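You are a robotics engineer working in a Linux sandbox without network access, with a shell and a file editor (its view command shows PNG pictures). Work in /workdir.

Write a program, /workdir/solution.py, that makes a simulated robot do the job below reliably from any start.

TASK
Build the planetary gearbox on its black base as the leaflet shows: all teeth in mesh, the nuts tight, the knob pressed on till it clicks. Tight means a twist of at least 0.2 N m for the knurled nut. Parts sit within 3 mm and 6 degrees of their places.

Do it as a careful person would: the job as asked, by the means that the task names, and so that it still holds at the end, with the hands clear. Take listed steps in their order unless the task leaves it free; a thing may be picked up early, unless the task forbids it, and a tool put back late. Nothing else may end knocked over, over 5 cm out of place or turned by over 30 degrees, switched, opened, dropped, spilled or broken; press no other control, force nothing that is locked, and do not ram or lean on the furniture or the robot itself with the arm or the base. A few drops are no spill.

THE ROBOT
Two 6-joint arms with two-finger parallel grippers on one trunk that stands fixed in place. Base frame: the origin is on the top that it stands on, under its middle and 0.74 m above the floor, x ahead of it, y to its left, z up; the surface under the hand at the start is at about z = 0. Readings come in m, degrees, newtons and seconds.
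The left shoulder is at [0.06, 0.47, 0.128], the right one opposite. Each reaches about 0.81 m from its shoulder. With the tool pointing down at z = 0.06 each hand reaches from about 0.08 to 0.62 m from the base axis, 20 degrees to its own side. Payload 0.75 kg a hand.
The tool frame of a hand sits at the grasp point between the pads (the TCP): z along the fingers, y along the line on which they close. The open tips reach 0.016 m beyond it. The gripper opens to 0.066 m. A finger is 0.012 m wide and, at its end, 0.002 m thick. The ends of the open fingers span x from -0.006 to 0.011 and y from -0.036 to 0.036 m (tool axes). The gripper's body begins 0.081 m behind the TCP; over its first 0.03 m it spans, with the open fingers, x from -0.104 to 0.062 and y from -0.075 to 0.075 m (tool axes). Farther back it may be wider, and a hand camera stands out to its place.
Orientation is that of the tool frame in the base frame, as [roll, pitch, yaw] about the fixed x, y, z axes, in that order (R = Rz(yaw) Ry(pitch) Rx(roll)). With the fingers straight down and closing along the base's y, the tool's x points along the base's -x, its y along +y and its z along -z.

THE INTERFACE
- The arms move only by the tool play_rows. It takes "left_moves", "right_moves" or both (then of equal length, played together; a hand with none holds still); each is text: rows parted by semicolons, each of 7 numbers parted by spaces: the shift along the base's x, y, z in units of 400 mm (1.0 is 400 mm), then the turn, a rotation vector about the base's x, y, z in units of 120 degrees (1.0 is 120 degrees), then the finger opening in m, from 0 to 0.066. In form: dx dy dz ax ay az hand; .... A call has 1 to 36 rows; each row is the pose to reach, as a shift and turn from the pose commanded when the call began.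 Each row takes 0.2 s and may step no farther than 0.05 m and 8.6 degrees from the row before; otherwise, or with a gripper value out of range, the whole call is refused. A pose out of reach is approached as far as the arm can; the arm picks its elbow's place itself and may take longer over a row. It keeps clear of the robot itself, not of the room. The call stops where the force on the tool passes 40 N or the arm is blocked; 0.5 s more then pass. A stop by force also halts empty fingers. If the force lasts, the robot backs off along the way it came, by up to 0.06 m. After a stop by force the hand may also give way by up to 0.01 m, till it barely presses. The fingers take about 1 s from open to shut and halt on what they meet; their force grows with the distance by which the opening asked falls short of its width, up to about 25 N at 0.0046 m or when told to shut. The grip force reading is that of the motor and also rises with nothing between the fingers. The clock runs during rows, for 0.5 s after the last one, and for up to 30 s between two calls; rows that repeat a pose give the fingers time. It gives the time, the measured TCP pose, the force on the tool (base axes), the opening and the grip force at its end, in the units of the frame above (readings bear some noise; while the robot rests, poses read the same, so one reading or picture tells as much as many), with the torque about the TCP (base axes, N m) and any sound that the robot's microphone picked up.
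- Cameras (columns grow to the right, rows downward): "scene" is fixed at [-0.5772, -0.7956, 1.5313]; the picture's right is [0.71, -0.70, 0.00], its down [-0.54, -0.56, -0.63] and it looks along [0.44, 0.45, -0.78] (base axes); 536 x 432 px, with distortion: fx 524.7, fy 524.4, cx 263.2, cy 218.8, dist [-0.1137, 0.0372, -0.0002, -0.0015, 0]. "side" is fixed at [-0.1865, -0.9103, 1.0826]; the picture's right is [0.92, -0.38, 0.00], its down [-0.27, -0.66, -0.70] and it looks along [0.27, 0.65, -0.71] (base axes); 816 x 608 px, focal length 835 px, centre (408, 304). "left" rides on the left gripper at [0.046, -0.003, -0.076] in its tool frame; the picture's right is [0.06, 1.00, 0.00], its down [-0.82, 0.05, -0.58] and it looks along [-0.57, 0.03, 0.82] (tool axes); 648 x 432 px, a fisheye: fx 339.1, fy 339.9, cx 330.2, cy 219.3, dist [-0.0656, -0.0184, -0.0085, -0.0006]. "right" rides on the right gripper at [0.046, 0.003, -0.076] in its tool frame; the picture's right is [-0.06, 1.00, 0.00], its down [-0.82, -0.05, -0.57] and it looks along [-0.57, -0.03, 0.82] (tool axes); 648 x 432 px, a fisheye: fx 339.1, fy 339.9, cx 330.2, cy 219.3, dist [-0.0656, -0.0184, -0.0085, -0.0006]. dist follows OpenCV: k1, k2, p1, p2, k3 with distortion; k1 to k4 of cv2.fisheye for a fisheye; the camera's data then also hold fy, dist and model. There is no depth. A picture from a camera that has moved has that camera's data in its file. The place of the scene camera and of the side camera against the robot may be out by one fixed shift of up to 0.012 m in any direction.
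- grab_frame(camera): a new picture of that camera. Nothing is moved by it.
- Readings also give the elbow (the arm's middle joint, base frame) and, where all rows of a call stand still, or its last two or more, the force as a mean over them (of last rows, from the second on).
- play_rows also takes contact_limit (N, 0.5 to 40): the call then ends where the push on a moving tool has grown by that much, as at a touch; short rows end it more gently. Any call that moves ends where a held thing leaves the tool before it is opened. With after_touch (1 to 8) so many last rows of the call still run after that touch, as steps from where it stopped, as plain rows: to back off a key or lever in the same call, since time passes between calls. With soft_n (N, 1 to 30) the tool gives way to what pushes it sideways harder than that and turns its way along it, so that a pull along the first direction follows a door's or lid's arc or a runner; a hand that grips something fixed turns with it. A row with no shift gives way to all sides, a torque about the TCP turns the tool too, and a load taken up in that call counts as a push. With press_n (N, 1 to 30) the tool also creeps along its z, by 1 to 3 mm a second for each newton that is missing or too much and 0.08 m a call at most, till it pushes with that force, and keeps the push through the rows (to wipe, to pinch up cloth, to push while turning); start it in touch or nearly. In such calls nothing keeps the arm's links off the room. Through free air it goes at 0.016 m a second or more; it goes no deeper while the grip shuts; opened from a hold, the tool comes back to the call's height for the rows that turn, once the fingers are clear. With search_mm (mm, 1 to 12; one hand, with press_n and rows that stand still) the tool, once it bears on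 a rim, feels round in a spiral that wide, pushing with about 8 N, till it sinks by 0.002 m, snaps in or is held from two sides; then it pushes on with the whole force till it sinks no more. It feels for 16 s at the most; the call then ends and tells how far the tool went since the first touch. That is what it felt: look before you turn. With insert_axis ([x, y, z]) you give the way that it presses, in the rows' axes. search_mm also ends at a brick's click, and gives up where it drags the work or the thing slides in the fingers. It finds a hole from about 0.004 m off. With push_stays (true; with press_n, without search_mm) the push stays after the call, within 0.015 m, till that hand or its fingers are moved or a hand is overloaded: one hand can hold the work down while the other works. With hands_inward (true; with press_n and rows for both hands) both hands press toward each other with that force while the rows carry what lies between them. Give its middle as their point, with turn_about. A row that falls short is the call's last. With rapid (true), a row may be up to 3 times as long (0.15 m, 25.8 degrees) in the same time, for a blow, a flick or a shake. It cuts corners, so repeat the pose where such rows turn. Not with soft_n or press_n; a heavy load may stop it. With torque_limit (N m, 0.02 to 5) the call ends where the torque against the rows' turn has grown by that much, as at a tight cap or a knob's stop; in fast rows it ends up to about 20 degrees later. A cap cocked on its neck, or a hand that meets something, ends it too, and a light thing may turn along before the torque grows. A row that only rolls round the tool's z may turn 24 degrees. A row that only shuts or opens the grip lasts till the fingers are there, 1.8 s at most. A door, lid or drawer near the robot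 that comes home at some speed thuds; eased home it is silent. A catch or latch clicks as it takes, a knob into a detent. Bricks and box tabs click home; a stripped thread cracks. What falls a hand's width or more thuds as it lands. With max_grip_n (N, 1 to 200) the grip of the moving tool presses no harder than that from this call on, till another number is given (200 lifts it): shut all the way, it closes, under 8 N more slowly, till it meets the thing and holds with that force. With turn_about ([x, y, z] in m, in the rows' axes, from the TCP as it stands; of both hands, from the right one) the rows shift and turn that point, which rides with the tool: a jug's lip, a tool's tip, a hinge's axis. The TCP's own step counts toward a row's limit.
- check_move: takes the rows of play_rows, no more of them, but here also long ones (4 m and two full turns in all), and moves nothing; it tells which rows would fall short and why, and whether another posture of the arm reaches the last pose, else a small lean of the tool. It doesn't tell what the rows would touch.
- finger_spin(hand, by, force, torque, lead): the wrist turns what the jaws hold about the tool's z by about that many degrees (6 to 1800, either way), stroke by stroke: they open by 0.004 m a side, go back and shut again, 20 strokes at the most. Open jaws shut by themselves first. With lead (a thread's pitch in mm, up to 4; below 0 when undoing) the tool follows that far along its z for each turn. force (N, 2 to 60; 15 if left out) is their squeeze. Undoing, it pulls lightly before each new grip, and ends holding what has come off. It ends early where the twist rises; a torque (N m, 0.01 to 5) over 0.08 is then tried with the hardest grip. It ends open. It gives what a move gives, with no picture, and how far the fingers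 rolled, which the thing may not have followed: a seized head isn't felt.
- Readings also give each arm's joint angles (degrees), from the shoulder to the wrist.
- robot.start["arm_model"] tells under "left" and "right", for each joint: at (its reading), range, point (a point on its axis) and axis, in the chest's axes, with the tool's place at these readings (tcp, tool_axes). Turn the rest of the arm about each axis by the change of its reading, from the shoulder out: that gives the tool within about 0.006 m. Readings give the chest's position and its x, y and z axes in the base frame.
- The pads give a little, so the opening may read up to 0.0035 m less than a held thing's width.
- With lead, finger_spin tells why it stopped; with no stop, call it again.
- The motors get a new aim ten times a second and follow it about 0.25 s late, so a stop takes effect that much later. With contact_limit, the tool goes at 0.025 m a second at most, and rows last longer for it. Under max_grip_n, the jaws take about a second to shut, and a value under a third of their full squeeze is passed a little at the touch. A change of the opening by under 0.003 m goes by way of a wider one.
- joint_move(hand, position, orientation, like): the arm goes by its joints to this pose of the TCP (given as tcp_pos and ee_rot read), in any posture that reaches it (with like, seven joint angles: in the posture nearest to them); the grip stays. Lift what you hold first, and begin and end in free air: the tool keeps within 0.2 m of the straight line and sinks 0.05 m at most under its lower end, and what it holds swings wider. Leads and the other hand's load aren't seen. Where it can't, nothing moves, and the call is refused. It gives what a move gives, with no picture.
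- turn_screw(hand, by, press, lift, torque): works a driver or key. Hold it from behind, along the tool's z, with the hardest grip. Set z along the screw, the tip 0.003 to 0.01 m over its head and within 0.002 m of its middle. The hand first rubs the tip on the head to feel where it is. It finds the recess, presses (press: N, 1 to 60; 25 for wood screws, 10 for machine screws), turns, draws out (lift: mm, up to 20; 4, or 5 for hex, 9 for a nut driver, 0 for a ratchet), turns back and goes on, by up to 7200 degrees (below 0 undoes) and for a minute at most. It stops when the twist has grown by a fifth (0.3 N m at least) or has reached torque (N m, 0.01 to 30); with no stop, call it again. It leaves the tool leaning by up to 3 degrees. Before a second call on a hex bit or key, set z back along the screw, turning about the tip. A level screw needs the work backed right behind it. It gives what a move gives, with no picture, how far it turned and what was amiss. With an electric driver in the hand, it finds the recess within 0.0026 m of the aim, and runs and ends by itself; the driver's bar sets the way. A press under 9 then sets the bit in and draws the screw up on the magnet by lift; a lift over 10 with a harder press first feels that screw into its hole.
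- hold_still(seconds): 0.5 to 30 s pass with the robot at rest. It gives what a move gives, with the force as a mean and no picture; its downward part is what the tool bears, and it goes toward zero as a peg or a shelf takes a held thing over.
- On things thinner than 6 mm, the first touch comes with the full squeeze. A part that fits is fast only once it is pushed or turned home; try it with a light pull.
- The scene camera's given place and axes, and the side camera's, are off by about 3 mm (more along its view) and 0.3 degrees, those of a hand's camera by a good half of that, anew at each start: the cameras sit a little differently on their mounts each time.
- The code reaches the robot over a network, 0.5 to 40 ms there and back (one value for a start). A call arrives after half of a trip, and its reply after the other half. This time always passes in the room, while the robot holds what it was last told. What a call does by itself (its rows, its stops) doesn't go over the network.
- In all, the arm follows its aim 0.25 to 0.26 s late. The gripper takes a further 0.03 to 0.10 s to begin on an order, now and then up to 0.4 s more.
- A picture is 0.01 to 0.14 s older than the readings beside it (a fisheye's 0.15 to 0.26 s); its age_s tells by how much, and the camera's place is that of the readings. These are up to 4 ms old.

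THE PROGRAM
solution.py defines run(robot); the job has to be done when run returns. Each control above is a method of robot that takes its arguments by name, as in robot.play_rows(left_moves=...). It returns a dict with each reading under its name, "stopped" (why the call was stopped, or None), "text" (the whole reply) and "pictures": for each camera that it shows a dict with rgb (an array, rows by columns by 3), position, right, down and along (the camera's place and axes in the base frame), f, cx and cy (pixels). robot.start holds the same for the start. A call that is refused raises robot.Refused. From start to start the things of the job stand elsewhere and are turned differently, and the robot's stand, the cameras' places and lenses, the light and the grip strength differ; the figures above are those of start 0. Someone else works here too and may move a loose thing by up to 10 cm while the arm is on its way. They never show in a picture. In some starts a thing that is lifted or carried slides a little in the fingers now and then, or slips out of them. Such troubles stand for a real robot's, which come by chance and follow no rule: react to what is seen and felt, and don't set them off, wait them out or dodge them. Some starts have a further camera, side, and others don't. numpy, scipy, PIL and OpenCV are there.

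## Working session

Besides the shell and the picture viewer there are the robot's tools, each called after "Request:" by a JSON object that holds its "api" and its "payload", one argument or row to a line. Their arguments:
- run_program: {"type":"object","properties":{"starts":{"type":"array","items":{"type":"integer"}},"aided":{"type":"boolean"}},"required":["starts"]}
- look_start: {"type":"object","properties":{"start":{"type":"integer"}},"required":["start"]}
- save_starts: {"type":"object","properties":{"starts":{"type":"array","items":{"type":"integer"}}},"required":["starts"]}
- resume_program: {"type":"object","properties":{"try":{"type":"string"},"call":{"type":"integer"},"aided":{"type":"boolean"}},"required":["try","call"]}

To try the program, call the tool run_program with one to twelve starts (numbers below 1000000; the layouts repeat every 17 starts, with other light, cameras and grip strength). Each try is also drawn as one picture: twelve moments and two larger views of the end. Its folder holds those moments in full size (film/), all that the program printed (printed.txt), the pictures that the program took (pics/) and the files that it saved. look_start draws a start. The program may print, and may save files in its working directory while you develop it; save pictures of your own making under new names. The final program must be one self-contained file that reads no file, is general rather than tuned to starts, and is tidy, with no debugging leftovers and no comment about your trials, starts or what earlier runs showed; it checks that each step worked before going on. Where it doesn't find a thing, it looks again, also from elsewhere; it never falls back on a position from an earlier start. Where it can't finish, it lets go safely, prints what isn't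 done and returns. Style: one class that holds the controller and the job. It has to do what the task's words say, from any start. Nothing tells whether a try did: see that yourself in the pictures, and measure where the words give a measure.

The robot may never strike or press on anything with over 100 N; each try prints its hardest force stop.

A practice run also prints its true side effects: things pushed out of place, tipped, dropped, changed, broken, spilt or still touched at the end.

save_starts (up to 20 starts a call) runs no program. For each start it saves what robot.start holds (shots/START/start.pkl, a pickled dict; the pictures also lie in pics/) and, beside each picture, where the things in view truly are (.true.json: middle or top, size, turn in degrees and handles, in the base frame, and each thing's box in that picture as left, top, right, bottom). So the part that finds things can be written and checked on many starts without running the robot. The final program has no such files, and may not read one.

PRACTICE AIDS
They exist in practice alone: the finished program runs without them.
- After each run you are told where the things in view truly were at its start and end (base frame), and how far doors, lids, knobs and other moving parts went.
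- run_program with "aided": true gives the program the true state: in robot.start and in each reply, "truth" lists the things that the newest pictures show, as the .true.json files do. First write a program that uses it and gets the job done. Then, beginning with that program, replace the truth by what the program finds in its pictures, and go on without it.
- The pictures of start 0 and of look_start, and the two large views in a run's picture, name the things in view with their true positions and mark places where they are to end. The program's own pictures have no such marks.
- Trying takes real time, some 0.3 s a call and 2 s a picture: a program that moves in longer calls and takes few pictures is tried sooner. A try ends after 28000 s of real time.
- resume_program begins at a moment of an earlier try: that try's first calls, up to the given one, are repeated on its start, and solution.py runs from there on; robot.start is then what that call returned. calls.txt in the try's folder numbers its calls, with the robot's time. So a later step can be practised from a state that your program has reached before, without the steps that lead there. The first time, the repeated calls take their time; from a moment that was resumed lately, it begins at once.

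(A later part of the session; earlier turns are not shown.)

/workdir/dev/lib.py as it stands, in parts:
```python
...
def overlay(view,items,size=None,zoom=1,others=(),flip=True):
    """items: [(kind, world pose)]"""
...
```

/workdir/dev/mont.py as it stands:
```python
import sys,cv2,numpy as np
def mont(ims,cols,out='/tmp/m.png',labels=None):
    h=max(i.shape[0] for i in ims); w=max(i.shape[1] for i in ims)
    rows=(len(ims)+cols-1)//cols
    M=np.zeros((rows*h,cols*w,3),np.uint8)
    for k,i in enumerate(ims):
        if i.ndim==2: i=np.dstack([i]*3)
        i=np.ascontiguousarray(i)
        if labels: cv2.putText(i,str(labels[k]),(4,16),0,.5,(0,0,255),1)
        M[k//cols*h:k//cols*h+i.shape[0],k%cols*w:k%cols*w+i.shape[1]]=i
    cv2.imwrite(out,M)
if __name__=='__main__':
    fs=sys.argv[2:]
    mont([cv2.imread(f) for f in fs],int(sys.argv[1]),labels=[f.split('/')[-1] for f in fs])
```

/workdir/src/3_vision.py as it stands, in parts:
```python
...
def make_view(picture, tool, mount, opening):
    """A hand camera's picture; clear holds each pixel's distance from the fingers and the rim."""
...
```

Request:
{"api": "run_program", "payload": {
  "starts": [0,12,5],
  "aided": true
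}}

```text
start 0: the program ran to its end; ended at 195 s after 153 calls; force stops 0; side effects: pg ring1 is still touched; picture: runs/011_start0/film.png
truly, at the start (base frame, m): bronze bush middle [0.1, -0.136, 0.008], turned -148.0 degrees; output carrier middle [-0.082, 0.175, 0.017], turned 107.0 degrees; middle carrier middle [0.34, -0.013, 0.019], turned 155.0 degrees; planet gear middle [0.092, 0.154, 0.008], turned 130.0 degrees; planet gear middle [0.145, 0.258, 0.008], turned -30.0 degrees; planet gear middle [0.297, 0.131, 0.008], turned 176.0 degrees; planet gear middle [0.063, -0.074, 0.008], turned -2.0 degrees; planet gear middle [-0.015, -0.116, 0.008], turned -28.0 degrees; planet gear middle [0.22, -0.229, 0.008], turned 107.0 degrees; ring gear middle [0.221, 0.378, 0.012], turned -1.0 degrees; ring gear middle [0.215, -0.38, 0.012], turned -15.0 degrees; sun gear middle [0.404, -0.361, 0.026], turned 142.0 degrees; gearbox cover middle [0.295, 0.231, 0.009], turned -1.0 degrees; knurled nut middle [0.238, -0.171, 0.008], turned 25.0 degrees; knurled nut middle [0.225, 0.083, 0.008], turned 148.0 degrees; knurled nut middle [0.157, -0.159, 0.008], turned 2.0 degrees
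truly, at the end (base frame, m): bronze bush middle [0.198, -0.05, 0.024], turned -120.0 degrees; output carrier middle [0.191, -0.048, 0.035], turned 170.0 degrees; middle carrier middle [0.34, -0.013, 0.019], turned 155.0 degrees; planet gear middle [0.092, 0.154, 0.008], turned 130.0 degrees; planet gear middle [0.145, 0.258, 0.008], turned -30.0 degrees; planet gear middle [0.297, 0.131, 0.008], turned 176.0 degrees; planet gear middle [0.063, -0.074, 0.008], turned -2.0 degrees; planet gear middle [-0.015, -0.116, 0.008], turned -28.0 degrees; planet gear middle [0.22, -0.229, 0.008], turned 107.0 degrees; ring gear middle [0.221, 0.378, 0.012], turned -1.0 degrees; ring gear middle [0.222, -0.378, 0.07], turned -21.0 degrees; sun gear middle [0.404, -0.361, 0.026], turned 142.0 degrees; gearbox cover middle [0.295, 0.231, 0.009], turned -1.0 degrees; knurled nut middle [0.238, -0.171, 0.008], turned 25.0 degrees; knurled nut middle [0.225, 0.083, 0.008], turned 148.0 degrees; knurled nut middle [0.157, -0.159, 0.008], turned 2.0 degrees
 "solution.py", line 1191, in build_stage
    ring = self.fit_part("ring", [upright(z=floor)], STUD_TOP, 1 * MM)
  File "solution.py", line 1260, in g
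    try: r = f(s, *a, **k)
             ~^^^^^^^^^^^^
  File "solution.py", line 1173, in fit_part
    raise RuntimeError("lost")
RuntimeError: lost

built 2 real 147 cpu 13

start 12: the program ran to its end; ended at 980 s after 738 calls; force stops 1, the hardest at 40 N; side effects: pg planet0 is still touched; picture: runs/011_start12/film.png
truly, at the start (base frame, m): bronze bush middle [0.282, 0.074, 0.008], turned 171.0 degrees; output carrier middle [0.123, 0.158, 0.017], turned -76.0 degrees; middle carrier middle [0.458, -0.144, 0.019], turned -52.0 degrees; planet gear middle [0.177, 0.324, 0.008], turned -89.0 degrees; planet gear middle [0.187, 0.011, 0.008], turned 154.0 degrees; planet gear middle [0.497, -0.016, 0.008], turned 178.0 degrees; planet gear middle [0.145, -0.343, 0.008], turned 178.0 degrees; planet gear middle [0.125, -0.075, 0.008], turned -15.0 degrees; planet gear middle [0.21, -0.414, 0.008], turned -36.0 degrees; ring gear middle [0.375, 0.39, 0.012], turned -141.0 degrees; ring gear middle [0.399, -0.324, 0.012], turned -152.0 degrees; sun gear middle [0.069, -0.186, 0.026], turned 21.0 degrees; gearbox cover middle [0.436, 0.169, 0.009], turned -16.0 degrees; knurled nut middle [0.37, 0.045, 0.008], turned -94.0 degrees; knurled nut middle [0.267, -0.185, 0.008], turned -87.0 degrees; knurled nut middle [0.655, -0.289, 0.008], turned 126.0 degrees
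truly, at the end (base frame, m): bronze bush middle [0.348, -0.05, 0.024], turned 166.0 degrees; output carrier middle [0.351, -0.042, 0.035], turned 68.0 degrees; middle carrier middle [0.353, -0.054, 0.056], turned -61.0 degrees; planet gear middle [0.318, -0.048, 0.09], turned -95.0 degrees; planet gear middle [0.337, -0.021, 0.044], turned 95.0 degrees; planet gear middle [0.342, -0.076, 0.062], turned -19.0 degrees; planet gear middle [0.367, -0.073, 0.045], turned -96.0 degrees; planet gear middle [0.377, -0.042, 0.047], turned -86.0 degrees; planet gear middle [0.319, -0.053, 0.045], turned -27.0 degrees; ring gear middle [0.357, -0.05, 0.066], turned -90.0 degrees; ring gear middle [0.357, -0.05, 0.042], turned -90.0 degrees; sun gear middle [0.069, -0.186, 0.026], turned 21.0 degrees; gearbox cover middle [0.436, 0.169, 0.009], turned -16.0 degrees; knurled nut middle [0.37, 0.045, 0.008], turned -94.0 degrees; knurled nut middle [0.267, -0.185, 0.008], turned -87.0 degrees; knurled nut middle [0.655, -0.289, 0.008], turned 126.0 degrees
("planet", seats, floor + 24 * MM, 7 * MM)
    ~~~~~~~~~~~~~^^^^^^^^^^^^^^^^^^^^^^^^^^^^^^^^^^^^^^^^^^
  File "solution.py", line 1260, in g
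    try: r = f(s, *a, **k)
             ~^^^^^^^^^^^^
  File "solution.py", line 1176, in fit_part
    raise RuntimeError("no insert")
RuntimeError: no insert

built 10 real 1324 cpu 26

start 5: the program ran to its end; ended at 186 s after 139 calls; force stops 0; side effects: pg bush is still touched; picture: runs/011_start5/film.png
truly, at the start (base frame, m): bronze bush middle [0.269, 0.159, 0.008], turned -174.0 degrees; output carrier middle [0.179, -0.131, 0.017], turned 25.0 degrees; middle carrier middle [0.432, -0.182, 0.019], turned 72.0 degrees; planet gear middle [0.238, 0.007, 0.008], turned 140.0 degrees; planet gear middle [0.465, -0.011, 0.008], turned 76.0 degrees; planet gear middle [0.185, 0.37, 0.008], turned 137.0 degrees; planet gear middle [0.099, -0.313, 0.008], turned 124.0 degrees; planet gear middle [0.094, -0.223, 0.008], turned 70.0 degrees; planet gear middle [0.323, -0.178, 0.008], turned 126.0 degrees; ring gear middle [0.47, 0.302, 0.012], turned -106.0 degrees; ring gear middle [0.407, -0.33, 0.012], turned -167.0 degrees; sun gear middle [0.263, -0.271, 0.026], turned -110.0 degrees; gearbox cover middle [0.433, 0.195, 0.009], turned 28.0 degrees; knurled nut middle [0.434, 0.075, 0.008], turned 93.0 degrees; knurled nut middle [0.528, -0.34, 0.008], turned 146.0 degrees; knurled nut middle [0.186, -0.208, 0.008], turned -5.0 degrees
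truly, at the end (base frame, m): bronze bush middle [0.35, -0.053, 0.052], turned 152.0 degrees; output carrier middle [0.179, -0.131, 0.017], turned 25.0 degrees; middle carrier middle [0.432, -0.182, 0.019], turned 72.0 degrees; planet gear middle [0.238, 0.007, 0.008], turned 140.0 degrees; planet gear middle [0.465, -0.011, 0.008], turned 76.0 degrees; planet gear middle [0.185, 0.37, 0.008], turned 137.0 degrees; planet gear middle [0.099, -0.313, 0.008], turned 124.0 degrees; planet gear middle [0.094, -0.223, 0.008], turned 70.0 degrees; planet gear middle [0.323, -0.178, 0.008], turned 126.0 degrees; ring gear middle [0.47, 0.302, 0.012], turned -106.0 degrees; ring gear middle [0.407, -0.33, 0.012], turned -167.0 degrees; sun gear middle [0.263, -0.271, 0.026], turned -110.0 degrees; gearbox cover middle [0.433, 0.195, 0.009], turned 28.0 degrees; knurled nut middle [0.434, 0.075, 0.008], turned 93.0 degrees; knurled nut middle [0.528, -0.34, 0.008], turned 146.0 degrees; knurled nut middle [0.186, -0.208, 0.008], turned -5.0 degrees
ght(z=14 * MM)], 28 * MM, 5.5 * MM)
    ~~~~~~~~~~~~~^^^^^^^^^^^^^^^^^^^^^^^^^^^^^^^^^^^^^^^^^^^^^^^^^
  File "solution.py", line 1260, in g
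    try: r = f(s, *a, **k)
             ~^^^^^^^^^^^^
  File "solution.py", line 1176, in fit_part
    raise RuntimeError("no insert")
RuntimeError: no insert

built 0 real 145 cpu 12
```

```bash
cd /workdir; cut -c1-200 runs/011_start0/dev.txt | head -90
```

```text
 get_bearings t=0
 =get_bearings[19] ('[203.  -53.6   0. ]r[ 0.   0.  -0.7]', ['[-0.   0.1 -0.   0.7 -2.4  1.5]', '[ 0.   0.1  0.  -2.2  0.3 -0.9]'], ['bu', 'co', 'kn', 'mi', 'nu', 'nu', 'nu', 'ou', 'pl', 'pl', 'pl', '
 fit_part t=63 bush
   =plan[0] right cost 14 from [ 104.  -138.1] lean 0 q [ 82.   8. 121.  -0.  51.  37.] -> [71. 24. 94.  0. 63. -3.]
   pick t=63 right bush
     fit#1 bush 0.64 374 [-0.6  0.9 -0.4]r[ 0.  -0.  -2.2]
     fit#2 bush 0.62 490 [-0.5  0.   0.5]r[ 0.1 -0.1  4.9]
     =settle[7] True (0.8,0.8) [ 0.2 -0.4  0.1]r[-0.   0.1  0.1]
     =fingers[1] 30.0 -> 39.5
     fit#3 bush 0.67 451 [ 0.9  0.  -0.7]r[ 0.9 -1.6  0.3]
   =pick[14] True
   insert t=94 right
     fit#4 bush 0.62 419 [-0.4 -0.4 -0. ]r[-0.8  1.4 -0. ]
     fit#4 base 0.62 472 [-0.6  0.4  1.8]r[ 0.2 -0.5  0. ]
     fit#5 bush 0.63 421 [-0.   0.1  0.5]r[ 0.6 -0.2 -0.4]
     fit#5 base 0.83 569 [-0.8  0.5  2.2]r[ 0.6 -0.2  0.5]
     =settle[2] True (0.4,1.2) [-0.1  0.1  0.6]r[0.2 0.1 0.1]
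     lower t=108 right
       . 3 [203.1 -50.2  55.4] push [-0.3  0.  -0.6] F [0.6, -0.5, 4.6]
       . 3 [202.8 -49.1  54.3] push [-0.2 -0.3 -2.1] F [-0.7, 0.6, 5.4]
       . 3 [203.  -49.   50.9] push [-0.2 -0.3 -2.1] F [0.8, 3.8, 3.5]
       . 3 [202.9 -49.   46.9] push [-0.  -0.4 -2.1] F [0.7, 3.9, 4.7]
     =lower[4] left 5.0 of 14.0 off [-0.1  0.6  5. ]r[-0.1 -0.1 -0.3]
   =insert[12] True
   inspect t=118 right bush
     fit#6 base 0.62 736 [-0.5  0.7  2.2]r[ 0.  0. -0.]
     fit#6 bush 0.72 285 [ 0.2 -0.1 -0.2]r[-0.  -0.  -0.1]
     fit#6 bush 0.65 286 [ 0.1 -0.4 -1.5]r[-0.1  0.  -0.3]
     fit#6 bush 0.36 159 [-0.  -0.9 -1.4]r[-0.   0.  -0.3]
   =inspect[1] [ 0.2 -0.1 -0.2]r[-0.  -0.  -0.1]
 fit_part t=120 output carrier
   =plan[0] left cost 5 from [-77.2 164.7] lean 0 q [-116.    7.  123.   -0.   51.   47.] -> [-76.  42.  60.  -0.  77.  25.]
   pick t=120 left output carrier
     fit#7 output carrier 0.55 546 [ 6.7  0.9 -3.4]r[ 0.1 -0.1  0.2]
     fit#8 output carrier 0.59 715 [ 0.2 -0.2 -0.6]r[ 0.2 -0.3  0. ]
     =settle[3] True (0.8,0.8) [ 0.4 -0.2  0.3]r[0.  0.  0.1]
     =fingers[1] 42.5 -> 52.3
     fit#9 output carrier 0.61 630 [ 0.5  0.2 -0.2]r[ 0.3 -0.9 -0.1]
   =pick[12] True
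   insert t=146 left
     fit#10 output carrier 0.56 578 [-0.   0.4  0.5]r[ 0.4  0.2 -0. ]
     fit#10 base 0.64 699 [ 5.6  2.  -0.7]r[ 0.2 -0.3 -0.1]
     fit#11 output carrier 0.53 542 [-0.1  0.1  0.1]r[0.2 0.  0. ]
     fit#11 base 0.70 1055 [ 6.   2.5 -0.3]r[ 0.3 -0.5  0.3]
     =settle[2] True (0.4,1.2) [-0.  -0.1 -1. ]r[-0.2  0.2 -0.1]
     lower t=165 left
       . 3 [196.6 -51.8  57.1] push [-0.6 -0.2 -0.5] F [2.5, -8.2, 3.5]
       . 3 [196.3 -53.   57. ] push [ 0.1 -0.6 -2.9] F [0.6, -2.5, 2.2]
       . 3 [196.  -52.9  54.4] push [ 1.  -0.6 -2.7] F [-3.6, 15.1, -1.2]
       . 3 [196.7 -53.   51.7] push [ 0.8  0.2 -4.3] F [-2.0, 4.6, 1.5]
       . 3 [196.8 -51.9  48. ] push [ 1.  -0.7 -4.6] F [-3.3, 10.0, 0.9]
     =lower[5] left 2.2 of 14.5 off [-0.   1.   2.2]r[ 0.2  0.2 -0.3]
   =insert[16] True
   inspect t=176 left output carrier
     fit#12 base 0.56 820 [ 5.6  2.2 -0.7]r[ 0.3 -0.3  0.1]
     fit#12 output carrier 0.66 482 [0.1 0.3 0.3]r[-0.   0.  -0.3]
     fit#12 output carrier 0.64 470 [ 0.1  0.6 -1.2]r[ 0.   0.  -0.3]
     fit#12 output carrier 0.49 361 [ 0.1  1.2 -2.3]r[ 0.  -0.  -0.3]
   =inspect[1] [0.1 0.3 0.3]r[-0.   0.  -0.3]
 fit_part t=179 ring
   =plan[0] right cost 3 from [ 212.2 -393.4] lean 0 q [  9. -22. 154.   0.  49.  -1.] -> [64. 20. 95. -0. 64. 10.]
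   pick t=179 right ring
     fit#13 ring 0.62 1155 [-1.4  1.5 -1.2]r[ 0.   0.1 -0. ]
     fit#14 ring 0.59 1144 [-0.6  0.7 -0.1]r[0.2 0.2 0.1]
     =settle[0] True (0.8,0.8) [ 0.  -0.5 -0.2]r[0.  0.  0.4]
     =fingers[1] 3.3 -> 12.3
     fit#15 ring 0.15 229 [ 1.9  0.2 -0.4]r[ 0.8 -0.7 -0.3]
   =pick[6] False
 Traceback (most recent call last):
  File "solution.py", line 1276, in run
    try: d.build()
         ~~~~~~~^^
  File "solution.py", line 1208, in build
    seat = self.build_stage(carrier, 28 * MM)
  File "solution.py", line 1191, in build_stage
    ring = self.fit_part("ring", [upright(z=floor)], STUD_TOP, 1 * MM)
  File "solution.py", line 1260, in g
    try: r = f(s, *a, **k)
             ~^^^^^^^^^^^^
  File "solution.py", line 1173, in fit_part
    raise RuntimeError("lost")
RuntimeError: lost
```

```bash
cd /workdir; grep -v '^ *\. ' runs/011_start12/dev.txt | grep -E 'fit_part|=plan|=lower|=insert|=pick|=inspect|STOP|!!|False|note' | cut -c1-150; tail -32 runs/011_start5/dev.txt | head -22| cut -c1-150
cat > dev/show.py <<'EOF'
# show.py run n1,n2.. [zoom|c(rop)] [cols]
exec(open('/workdir/dev/lib.py').read())
def load(run,n):
    d=Bag(**pickle.load(open(glob.glob(f'/workdir/runs/{run}/v/{n:03d}.pkl')[0],'rb'))); d.picture['rgb']=cv2.imdecode(d.picture['rgb'],1)
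    d.view=make_view(d.picture,d.tool,d.mount,d.opening); f=glob.glob(f'/workdir/runs/{run}/v/{n:03d}f.pkl'); d.fits=pickle.load(open(f[0],'rb')) if f else []
    return d
if __name__=='__main__':
    ims=[];lab=[]; zoom=float(sys.argv[2]) if len(sys.argv)>2 else .8
    for spec in sys.argv[1].split():
        run,ns=spec.split(':'); run='%03d_start%s'%(int(run.split('/')[0]),run.split('/')[1])
        for n in ns.split(','):
            d=load(run,abs(int(n))); best={}
            for k,T,q in sorted(d.fits,key=lambda f:f[2]): best[k]=T
            ims.append(overlay(d.view,list(best.items()) if int(n)>0 else [],zoom=zoom)); lab.append(run[9:]+':'+n)
    mont(ims,int(sys.argv[3]) if len(sys.argv)>3 else min(3,len(ims)),labels=lab)
EOF
python dev/show.py "11/0:5,11,14,15 11/5:5,8"
```

```text
 fit_part t=62 bush
   =plan[0] right cost 16 from [275.9  74.3] lean 8 q [67. 49. 53.  1. 71. -8.] -> [ 54.  31.  83.   3.  59. -22.]
     =settle[8] False (0.8,0.8) [-0.6  0.6 -1.1]r[ 0.1 -0.1 -0.1]
   =pick[13] True
     =settle[12] False (0.4,1.2) [0.8 0.4 0.9]r[-0.1 -0.   0.2]
     =lower[12] left 6.7 of 14.0 off [0.1 1.1 6.6]r[-0.2 -0.3 -0. ]
   =insert[31] True
   =inspect[1] [ 0.1  0.1 -0.1]r[-0.  -0.  -0.2]
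 fit_part t=146 output carrier
   =plan[0] left cost 17 from [116.7 165.6] lean 8 q [-85.   8. 122.   3.  58.  20.] -> [-63.  46.  54.   4.  74. 147.]
     note_parts t=160 
   =pick[4] False
   =plan[0] left cost 16 from [183.7 189.6] lean 8 q [-63.   8. 122.  -2.  58. -12.] -> [ -61.   46.   54.   -4.   73. -150.]
   =pick[12] True
     =lower[8] left 0.3 of 14.5 off [-0.   0.2  0.2]r[-0.2 -0.1  0.1]
   =insert[16] True
   =inspect[1] [-0.2  0.3  0.1]r[ 0.1 -0.   5.8]
 fit_part t=221 ring
   =plan[0] right cost 4 from [ 386.9 -317.6] lean 0 q [ 31.  16. 108.  -0.  55.  28.] -> [61. 34. 73.  0. 73. -4.]
   =pick[11] True
     =settle[12] False (0.4,1.2) [-0.6 -0.7 -1. ]r[-0.1  0.1 -0. ]
     =lower[12] left 0.7 of 70.5 off [-0.4 -0.4  0.6]r[-0.1 -0.1  0. ]
   =insert[32] True
   =inspect[1] [-0.2 -0.5  0.8]r[ 0.1 -0.1  0. ]
 fit_part t=296 planet
   =plan[0] right cost 10 from [183.2   7.6] lean 16 q [74. 25. 97.  3. 42. -8.] -> [57. 30. 82. -3. 53. 10.]
   =pick[14] True
     =lower[11] left 7.6 of 17.0 off [-1.2 -1.1  7.6]r[-0.5  0.3  0.1]
   =insert[18] True
   =inspect[1] [-0.2 -1.   7. ]r[-0.   0.  -2.3]
 fit_part t=361 planet
   =plan[0] right cost 11 from [ 200.8 -415.5] lean 16 q [ 16.  -9. 146.   2.  59.   6.] -> [54. 41. 61.  9. 91. 34.]
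   =pick[11] True
     =lower[5] left 7.3 of 17.0 off [ 0.4 -0.9  7.2]r[ 0.1  0.3 -0.1]
   =insert[12] True
   =inspect[1] [ 0.4 -1.1  3.5]r[-0. -0. -2.]
 fit_part t=411 planet
   =plan[0] right cost 13 from [ 135.8 -343.6] lean 16 q [ 52. -10. 148.   3.  58.   8.] -> [ 59.  34.  74. -16.  76. -75.]
     =settle[8] False (0.8,0.8) [-0.1 -0.7 -0. ]r[0.  0.1 0.2]
   =pick[13] True
     =lower[5] left 2.8 of 17.0 off [-0.9 -0.3  2.9]r[-0.2  0.5  0.8]
   =insert[14] True
   =inspect[1] [ 0.  -0.2  3.4]r[0.  0.  0.6]
 fit_part t=466 middle carrier
   =plan[0] right cost 2 from [ 446. -141.] lean 0 q [38. 37. 72.  0. 71.  1.] -> [54. 33. 73. -0. 74. 31.]
   =pick[12] True
     =settle[12] False (0.4,1.2) [ 0.  -0.2 -0.3]r[-0.2 -0.2 -0.3]
     =lower[4] left -0.5 of 16.0 off [ 0.2 -0.9 -0.4]r[-0.6 -0.   0.2]
   =insert[22] True
   =inspect[1] [-0.2 -0.8 -0.2]r[ 0.  -0.1  1.6]
 fit_part t=526 ring
   =plan[0] left cost 6 from [361.4 395.7] lean 0 q [ -7.   8. 120.  -0.  51.  39.] -> [-59.  42.  53.   0.  84. -64.]
   =pick[13] True
     =settle[8] False (1.2,2) [ 0.1 -1.2  1.1]r[-0.4  0.   0.1]
     =settle[12] False (0.4,1.2) [0.9 0.5 0.6]r[ 0.1 -0.2 -0.1]
     =lower[9] left 1.6 of 46.5 off [-0.3  0.8  1.4]r[-0.2 -0.1  0.1]
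   =insert[31] True
   =inspect[1] [0.2 0.9 3.5]r[ 0.2  0.1 -0. ]
 fit_part t=603 planet
   =plan[0] right cost 17 from [119.7 -79.3] lean 16 q [ 79.  10. 121.   5.  33. -15.] -> [57. 28. 79. -5. 57. 19.]
     =settle[8] False (0.8,0.8) [ 0.7 -0.9  0.3]r[-0.1 -0.1 -0.1]
   =pick[16] True
     =lower[12] left 7.6 of 18.0 off [-2.2  0.   7.6]r[ 0.1  0.1 -0. ]
   =insert[23] True
   =inspect[1] [-1.9  0.2  0. ]r[ 0.   0.  -2.5]
 fit_part t=676 planet
   =plan[0] left cost 17 from [490.1 -16.9] lean 32 q [-43.  48.  60. -23.  47.  46.] -> [-65.  35.  71.  12.  43. -22.]
     =settle[8] False (0.8,0.8) [ 0.3 -0.9 -0.4]r[-0.3 -0.4 -0.1]
   =pick[18] True
     =settle[12] False (0.4,1.2) [-0.1 -0.3  0.5]r[-0.3  0.2 -0.2]
       !!STOP stopped in row 7 (left hand): the force on the tool passed its limit at 40 N (the readings are from after the stop); the commanded pose 
     =lower[16] left 8.5 of 18.0 off [1.3 0.  8.5]r[ 0.4 -0.  -0.4]
     !! ['stops so far: 1, the hardest at 40 N']
   =insert[35] True
     !! ['stops so far: 1, the hardest at 40 N']
   !! ['stops so far: 1, the hardest at 40 N']
   !! ['stops so far: 1, the hardest at 40 N']
       !! ['stops so far: 1, the hardest at 40 N']
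   =inspect[1] [-0.3  1.1  7.4]r[-0.  -0.  -0.9]
 fit_part t=770 planet
   =plan[0] left cost 54 from [171.  323.4] lean 8 q [-55. -24. 157.   2.  39. -12.] -> [-65.  43.  52.   2.  77. -16.]
     !! ['stops so far: 1, the hardest at 40 N']
       !! ['stops so far: 1, the hardest at 40 N']
       !! ['stops so far: 1, the hardest at 40 N']
       !! ['stops so far: 1, the hardest at 40 N']
       !! ['stops so far: 1, the hardest at 40 N']
       !! ['stops so far: 1, the hardest at 40 N']
     !! ['stops so far: 1, the hardest at 40 N']
   =pick[7] True
     !! ['stops so far: 1, the hardest at 40 N']
       !! ['stops so far: 1, the hardest at 40 N']
       !! ['stops so far: 1, the hardest at 40 N']
       !! ['stops so far: 1, the hardest at 40 N']
       !! ['stops so far: 1, the hardest at 40 N']
       !! ['stops so far: 1, the hardest at 40 N']
       !! ['stops so far: 1, the hardest at 40 N']
       !! ['stops so far: 1, the hardest at 40 N']
       !! ['stops so far: 1, the hardest at 40 N']
       !! ['stops so far: 1, the hardest at 40 N']
       !! ['stops so far: 1, the hardest at 40 N']
       !! ['stops so far: 1, the hardest at 40 N']
       !! ['stops so far: 1, the hardest at 40 N']
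       !! ['stops so far: 1, the hardest at 40 N']
       !! ['stops so far: 1, the hardest at 40 N']
       !! ['stops so far: 1, the hardest at 40 N']
       !! ['stops so far: 1, the hardest at 40 N']
     =settle[12] False (0.4,1.2) [ 0.9 -0.3 -0.2]r[-0.2 -0.  -0. ]
       !! ['stops so far: 1, the hardest at 40 N']
       !! ['stops so far: 1, the hardest at 40 N']
       !! ['stops so far: 1, the hardest at 40 N']
       !! ['stops so far: 1, the hardest at 40 N']
       !! ['stops so far: 1, the hardest at 40 N']
       !! ['stops so far: 1, the hardest at 40 N']
       !! ['stops so far: 1, the hardest at 40 N']
       !! ['stops so far: 1, the hardest at 40 N']
       !! ['stops so far: 1, the hardest at 40 N']
     =lower[9] left 13.0 of 18.0 off [-0.2  0.  13.1]r[-0.2 -0.1 -0.1]
     !! ['stops so far: 1, the hardest at 40 N']
       !! ['stops so far: 1, the hardest at 40 N']
       !! ['stops so far: 1, the hardest at 40 N']
       !! ['stops so far: 1, the hardest at 40 N']
       !! ['stops so far: 1, the hardest at 40 N']
       !! ['stops so far: 1, the hardest at 40 N']
       !! ['stops so far: 1, the hardest at 40 N']
       !! ['stops so far: 1, the hardest at 40 N']
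       !! ['stops so far: 1, the hardest at 40 N']
       !! ['stops so far: 1, the hardest at 40 N']
       !! ['stops so far: 1, the hardest at 40 N']
       !! ['stops so far: 1, the hardest at 40 N']
       !! ['stops so far: 1, the hardest at 40 N']
       !! ['stops so far: 1, the hardest at 40 N']
       !! ['stops so far: 1, the hardest at 40 N']
       !! ['stops so far: 1, the hardest at 40 N']
       !! ['stops so far: 1, the hardest at 40 N']
       !! ['stops so far: 1, the hardest at 40 N']
       !! ['stops so far: 1, the hardest at 40 N']
     =settle[12] False (0.4,1.2) [-2.4 -0.1 -0.1]r[ 0.1  0.4 -0.1]
       !! ['stops so far: 1, the hardest at 40 N']
       !! ['stops so far: 1, the hardest at 40 N']
       !! ['stops so far: 1, the hardest at 40 N']
       !! ['stops so far: 1, the hardest at 40 N']
       !! ['stops so far: 1, the hardest at 40 N']
       !! ['stops so far: 1, the hardest at 40 N']
       !! ['stops so far: 1, the hardest at 40 N']
       !! ['stops so far: 1, the hardest at 40 N']
       !! ['stops so far: 1, the hardest at 40 N']
       !! ['stops so far: 1, the hardest at 40 N']
     =lower[10] left 12.8 of 18.0 off [ 0.  -1.1 12.8]r[-0.2  0.1  0.1]
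     !! ['stops so far: 1, the hardest at 40 N']
       !! ['stops so far: 1, the hardest at 40 N']
       !! ['stops so far: 1, the hardest at 40 N']
       !! ['stops so far: 1, the hardest at 40 N']
       !! ['stops so far: 1, the hardest at 40 N']
       !! ['stops so far: 1, the hardest at 40 N']
       !! ['stops so far: 1, the hardest at 40 N']
       !! ['stops so far: 1, the hardest at 40 N']
       !! ['stops so far: 1, the hardest at 40 N']
       !! ['stops so far: 1, the hardest at 40 N']
       !! ['stops so far: 1, the hardest at 40 N']
       !! ['stops so far: 1, the hardest at 40 N']
       !! ['stops so far: 1, the hardest at 40 N']
       !! ['stops so far: 1, the hardest at 40 N']
       !! ['stops so far: 1, the hardest at 40 N']
       !! ['stops so far: 1, the hardest at 40 N']
       !! ['stops so far: 1, the hardest at 40 N']
       !! ['stops so far: 1, the hardest at 40 N']
       !! ['stops so far: 1, the hardest at 40 N']
       !! ['stops so far: 1, the hardest at 40 N']
       !! ['stops so far: 1, the hardest at 40 N']
       !! ['stops so far: 1, the hardest at 40 N']
       !! ['stops so far: 1, the hardest at 40 N']
       !! ['stops so far: 1, the hardest at 40 N']
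     =lower[11] left 13.6 of 18.0 off [ 0.8 -0.6 13.6]r[-0.4 -0.3  0. ]
     !! ['stops so far: 1, the hardest at 40 N']
       !! ['stops so far: 1, the hardest at 40 N']
       !! ['stops so far: 1, the hardest at 40 N']
       !! ['stops so far: 1, the hardest at 40 N']
       !! ['stops so far: 1, the hardest at 40 N']
       !! ['stops so far: 1, the hardest at 40 N']
       !! ['stops so far: 1, the hardest at 40 N']
       !! ['stops so far: 1, the hardest at 40 N']
       !! ['stops so far: 1, the hardest at 40 N']
       !! ['stops so far: 1, the hardest at 40 N']
       !! ['stops so far: 1, the hardest at 40 N']
       !! ['stops so far: 1, the hardest at 40 N']
       !! ['stops so far: 1, the hardest at 40 N']
       !! ['stops so far: 1, the hardest at 40 N']
       !! ['stops so far: 1, the hardest at 40 N']
     =settle[12] False (0.4,1.2) [-1.1  1.9 -4.5]r[ 0.5  0.2 -0.4]
       !! ['stops so far: 1, the hardest at 40 N']
       !! ['stops so far: 1, the hardest at 40 N']
       !! ['stops so far: 1, the hardest at 40 N']
       !! ['stops so far: 1, the hardest at 40 N']
       !! ['stops so far: 1, the hardest at 40 N']
       !! ['stops so far: 1, the hardest at 40 N']
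       !! ['stops so far: 1, the hardest at 40 N']
       !! ['stops so far: 1, the hardest at 40 N']
     =lower[8] left 11.6 of 18.0 off [ 0.6  0.1 11.6]r[-0.6 -0.3  0.3]
     !! ['stops so far: 1, the hardest at 40 N']
       !! ['stops so far: 1, the hardest at 40 N']
       !! ['stops so far: 1, the hardest at 40 N']
       !! ['stops so far: 1, the hardest at 40 N']
       !! ['stops so far: 1, the hardest at 40 N']
       !! ['stops so far: 1, the hardest at 40 N']
       !! ['stops so far: 1, the hardest at 40 N']
       !! ['stops so far: 1, the hardest at 40 N']
       !! ['stops so far: 1, the hardest at 40 N']
       !! ['stops so far: 1, the hardest at 40 N']
       !! ['stops so far: 1, the hardest at 40 N']
       !! ['stops so far: 1, the hardest at 40 N']
       !! ['stops so far: 1, the hardest at 40 N']
       !! ['stops so far: 1, the hardest at 40 N']
       !! ['stops so far: 1, the hardest at 40 N']
       !! ['stops so far: 1, the hardest at 40 N']
       !! ['stops so far: 1, the hardest at 40 N']
       !! ['stops so far: 1, the hardest at 40 N']
       !! ['stops so far: 1, the hardest at 40 N']
       !! ['stops so far: 1, the hardest at 40 N']
       !! ['stops so far: 1, the hardest at 40 N']
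     =lower[10] left 11.6 of 18.0 off [ 0.7 -0.3 11.6]r[ 0.2 -0.2  0.6]
     !! ['stops so far: 1, the hardest at 40 N']
       !! ['stops so far: 1, the hardest at 40 N']
       !! ['stops so far: 1, the hardest at 40 N']
   =insert[126] False
    self.fit_part("planet", seats, floor + 24 * MM, 7 * MM)
  File "solution.py", line 1176, in fit_part
     fit#6 base 0.32 369 [ 3.3 -0.   2.7]r[ 0.5  0.3 -2.1]
     =settle[4] True (0.4,1.2) [-0.1 -0.2  0.5]r[-0.2  0.2  0.1]
     lower t=159 left
       . 4 [353.3 -55.2  60.1] push [-0.6  0.2 -1.6] F [3.9, -7.3, 3.7]
       . 3 [352.7 -54.7  57.7] push [-1.6  0.6 -4. ] F [0.9, -0.4, 2.7]
       . 3 [350.9 -53.8  56.7] push [-1.3 -0.5 -5.4] F [-3.8, 7.9, 1.3]
       . 4 [351.1 -56.3  54.2] push [-0.7 -0.  -5.7] F [-0.3, -1.7, 3.9]
       . 3 [351.1 -56.9  52.4] push [-0.3  1.2 -7.5] F [1.1, -2.8, 7.1]
       . 3 [351.1 -56.7  52.4] push [-0.4  1.5 -9.3] F [-8.9, 14.7, 3.1]
       . 3 [351.  -56.7  52.4] push [  0.1   1.9 -11.7] F [-10.3, 14.9, 5.3]
       . 14 [351.  -56.4  52.1] push [ -0.1   2.  -12.4] F [-3.4, 3.6, 8.5]
       . 3 [351.  -56.4  52.2] push [  0.2   2.2 -14.6] F [-11.9, 17.2, 6.3]
       . 14 [351.1 -56.7  52.1] push [  0.2   2.3 -14.4] F [2.8, -5.8, 13.0]
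       . 3 [351.  -56.6  52.2] push [  0.5   2.5 -16.5] F [-8.7, 11.7, 5.7]
       . 14 [351.2 -57.3  52.4] push [  0.5   2.6 -17.5] F [-6.7, 9.0, 8.2]
     =lower[12] left 7.9 of 14.0 off [-0.9 -2.2  7.9]r[-0.1 -0.  -0. ]
     fit#7 bush 0.23 171 [-0.  -1.6 -1.1]r[ 0.1 -0.5 -0. ]
   =insert[63] False
 Traceback (most recent call last):
  File "solution.py", line 1276, in run
    try: d.build()
  File "/workdir/dev/show.py", line 12, in <module>
    d=load(run,abs(int(n))); best={}
  File "/workdir/dev/show.py", line 4, in load
    d=Bag(**pickle.load(open(glob.glob(f'/workdir/runs/{run}/v/{n:03d}.pkl')[0],'rb'))); d.picture['rgb']=cv2.imdecode(d.picture['rgb'],1)
                             ~~~~~~~~~~~~~~~~~~~~~~~~~~~~~~~~~~~~~~~~~~~~~~~^^^
IndexError: list index out of range
```

View /tmp/m.png

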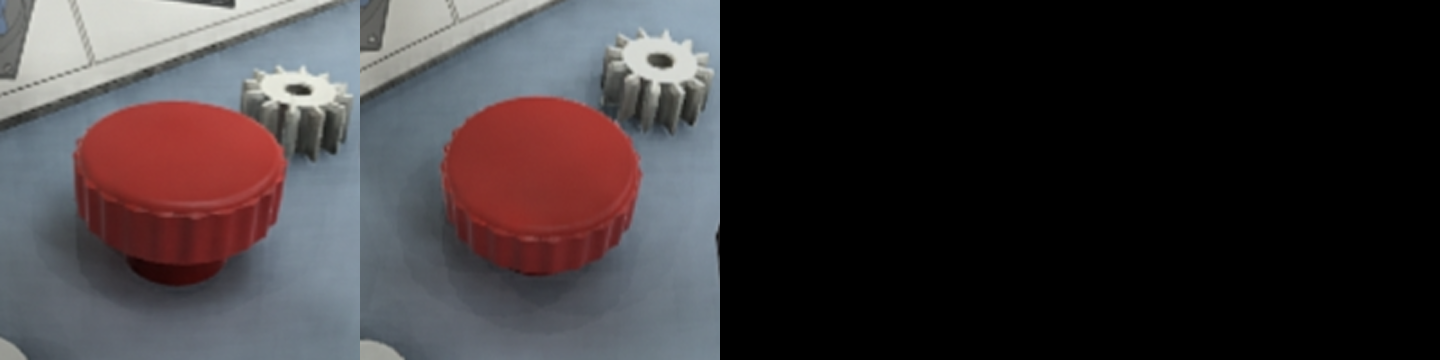

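```bash
cd /workdir && ls && cat build.sh && wc -l src/* dev/* && ls runs | tail -20 && ls runs/011_*
```

```text
build.sh
dev
pics
runs
shots
solution.py
src
start0
#!/bin/bash
# ./build.sh [dev [extra.py]]
cd /workdir; cat src/[0-9]_*.py > solution.py
if [ "$1" = dev ]; then cat dev/hooks.py $2 >> solution.py; fi
python -c "import ast;ast.parse(open('/workdir/solution.py').read())"; date
  152 src/1_geometry.py
  179 src/2_models.py
  230 src/3_vision.py
  158 src/4_survey.py
   41 src/5_clearance.py
  458 src/6_class.py
   45 dev/bundle.py
   30 dev/e2.py
   38 dev/e3.py
   27 dev/e4.py
   26 dev/e5.py
   15 dev/e6.py
    9 dev/e7.py
   21 dev/explib.py
   61 dev/hooks.py
   42 dev/kin.py
   17 dev/lens.py
   33 dev/lib.py
   14 dev/mont.py
   15 dev/show.py
    9 dev/t_spot.py
   15 dev/util.py
  132 dev/vis.py
 1767 total
006_start12
007_start12
008_start12
008_start29
008_start46
008_start63
009_start12
010_start0
010_start1
010_start12
010_start16
010_start2
010_start3
010_start5
010_start6
010_start7
010_start9
011_start0
011_start12
011_start5
runs/011_start0:
calls.txt
dev.txt
film
film.png
moves.pkl
pics
printed.txt
scene.pkl
solution.py
v

runs/011_start12:
calls.txt
dev.txt
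film
film.png
moves.pkl
pics
printed.txt
scene.pkl
solution.py
v

runs/011_start5:
calls.txt
dev.txt
film
film.png
moves.pkl
pics
printed.txt
scene.pkl
solution.py
v
```

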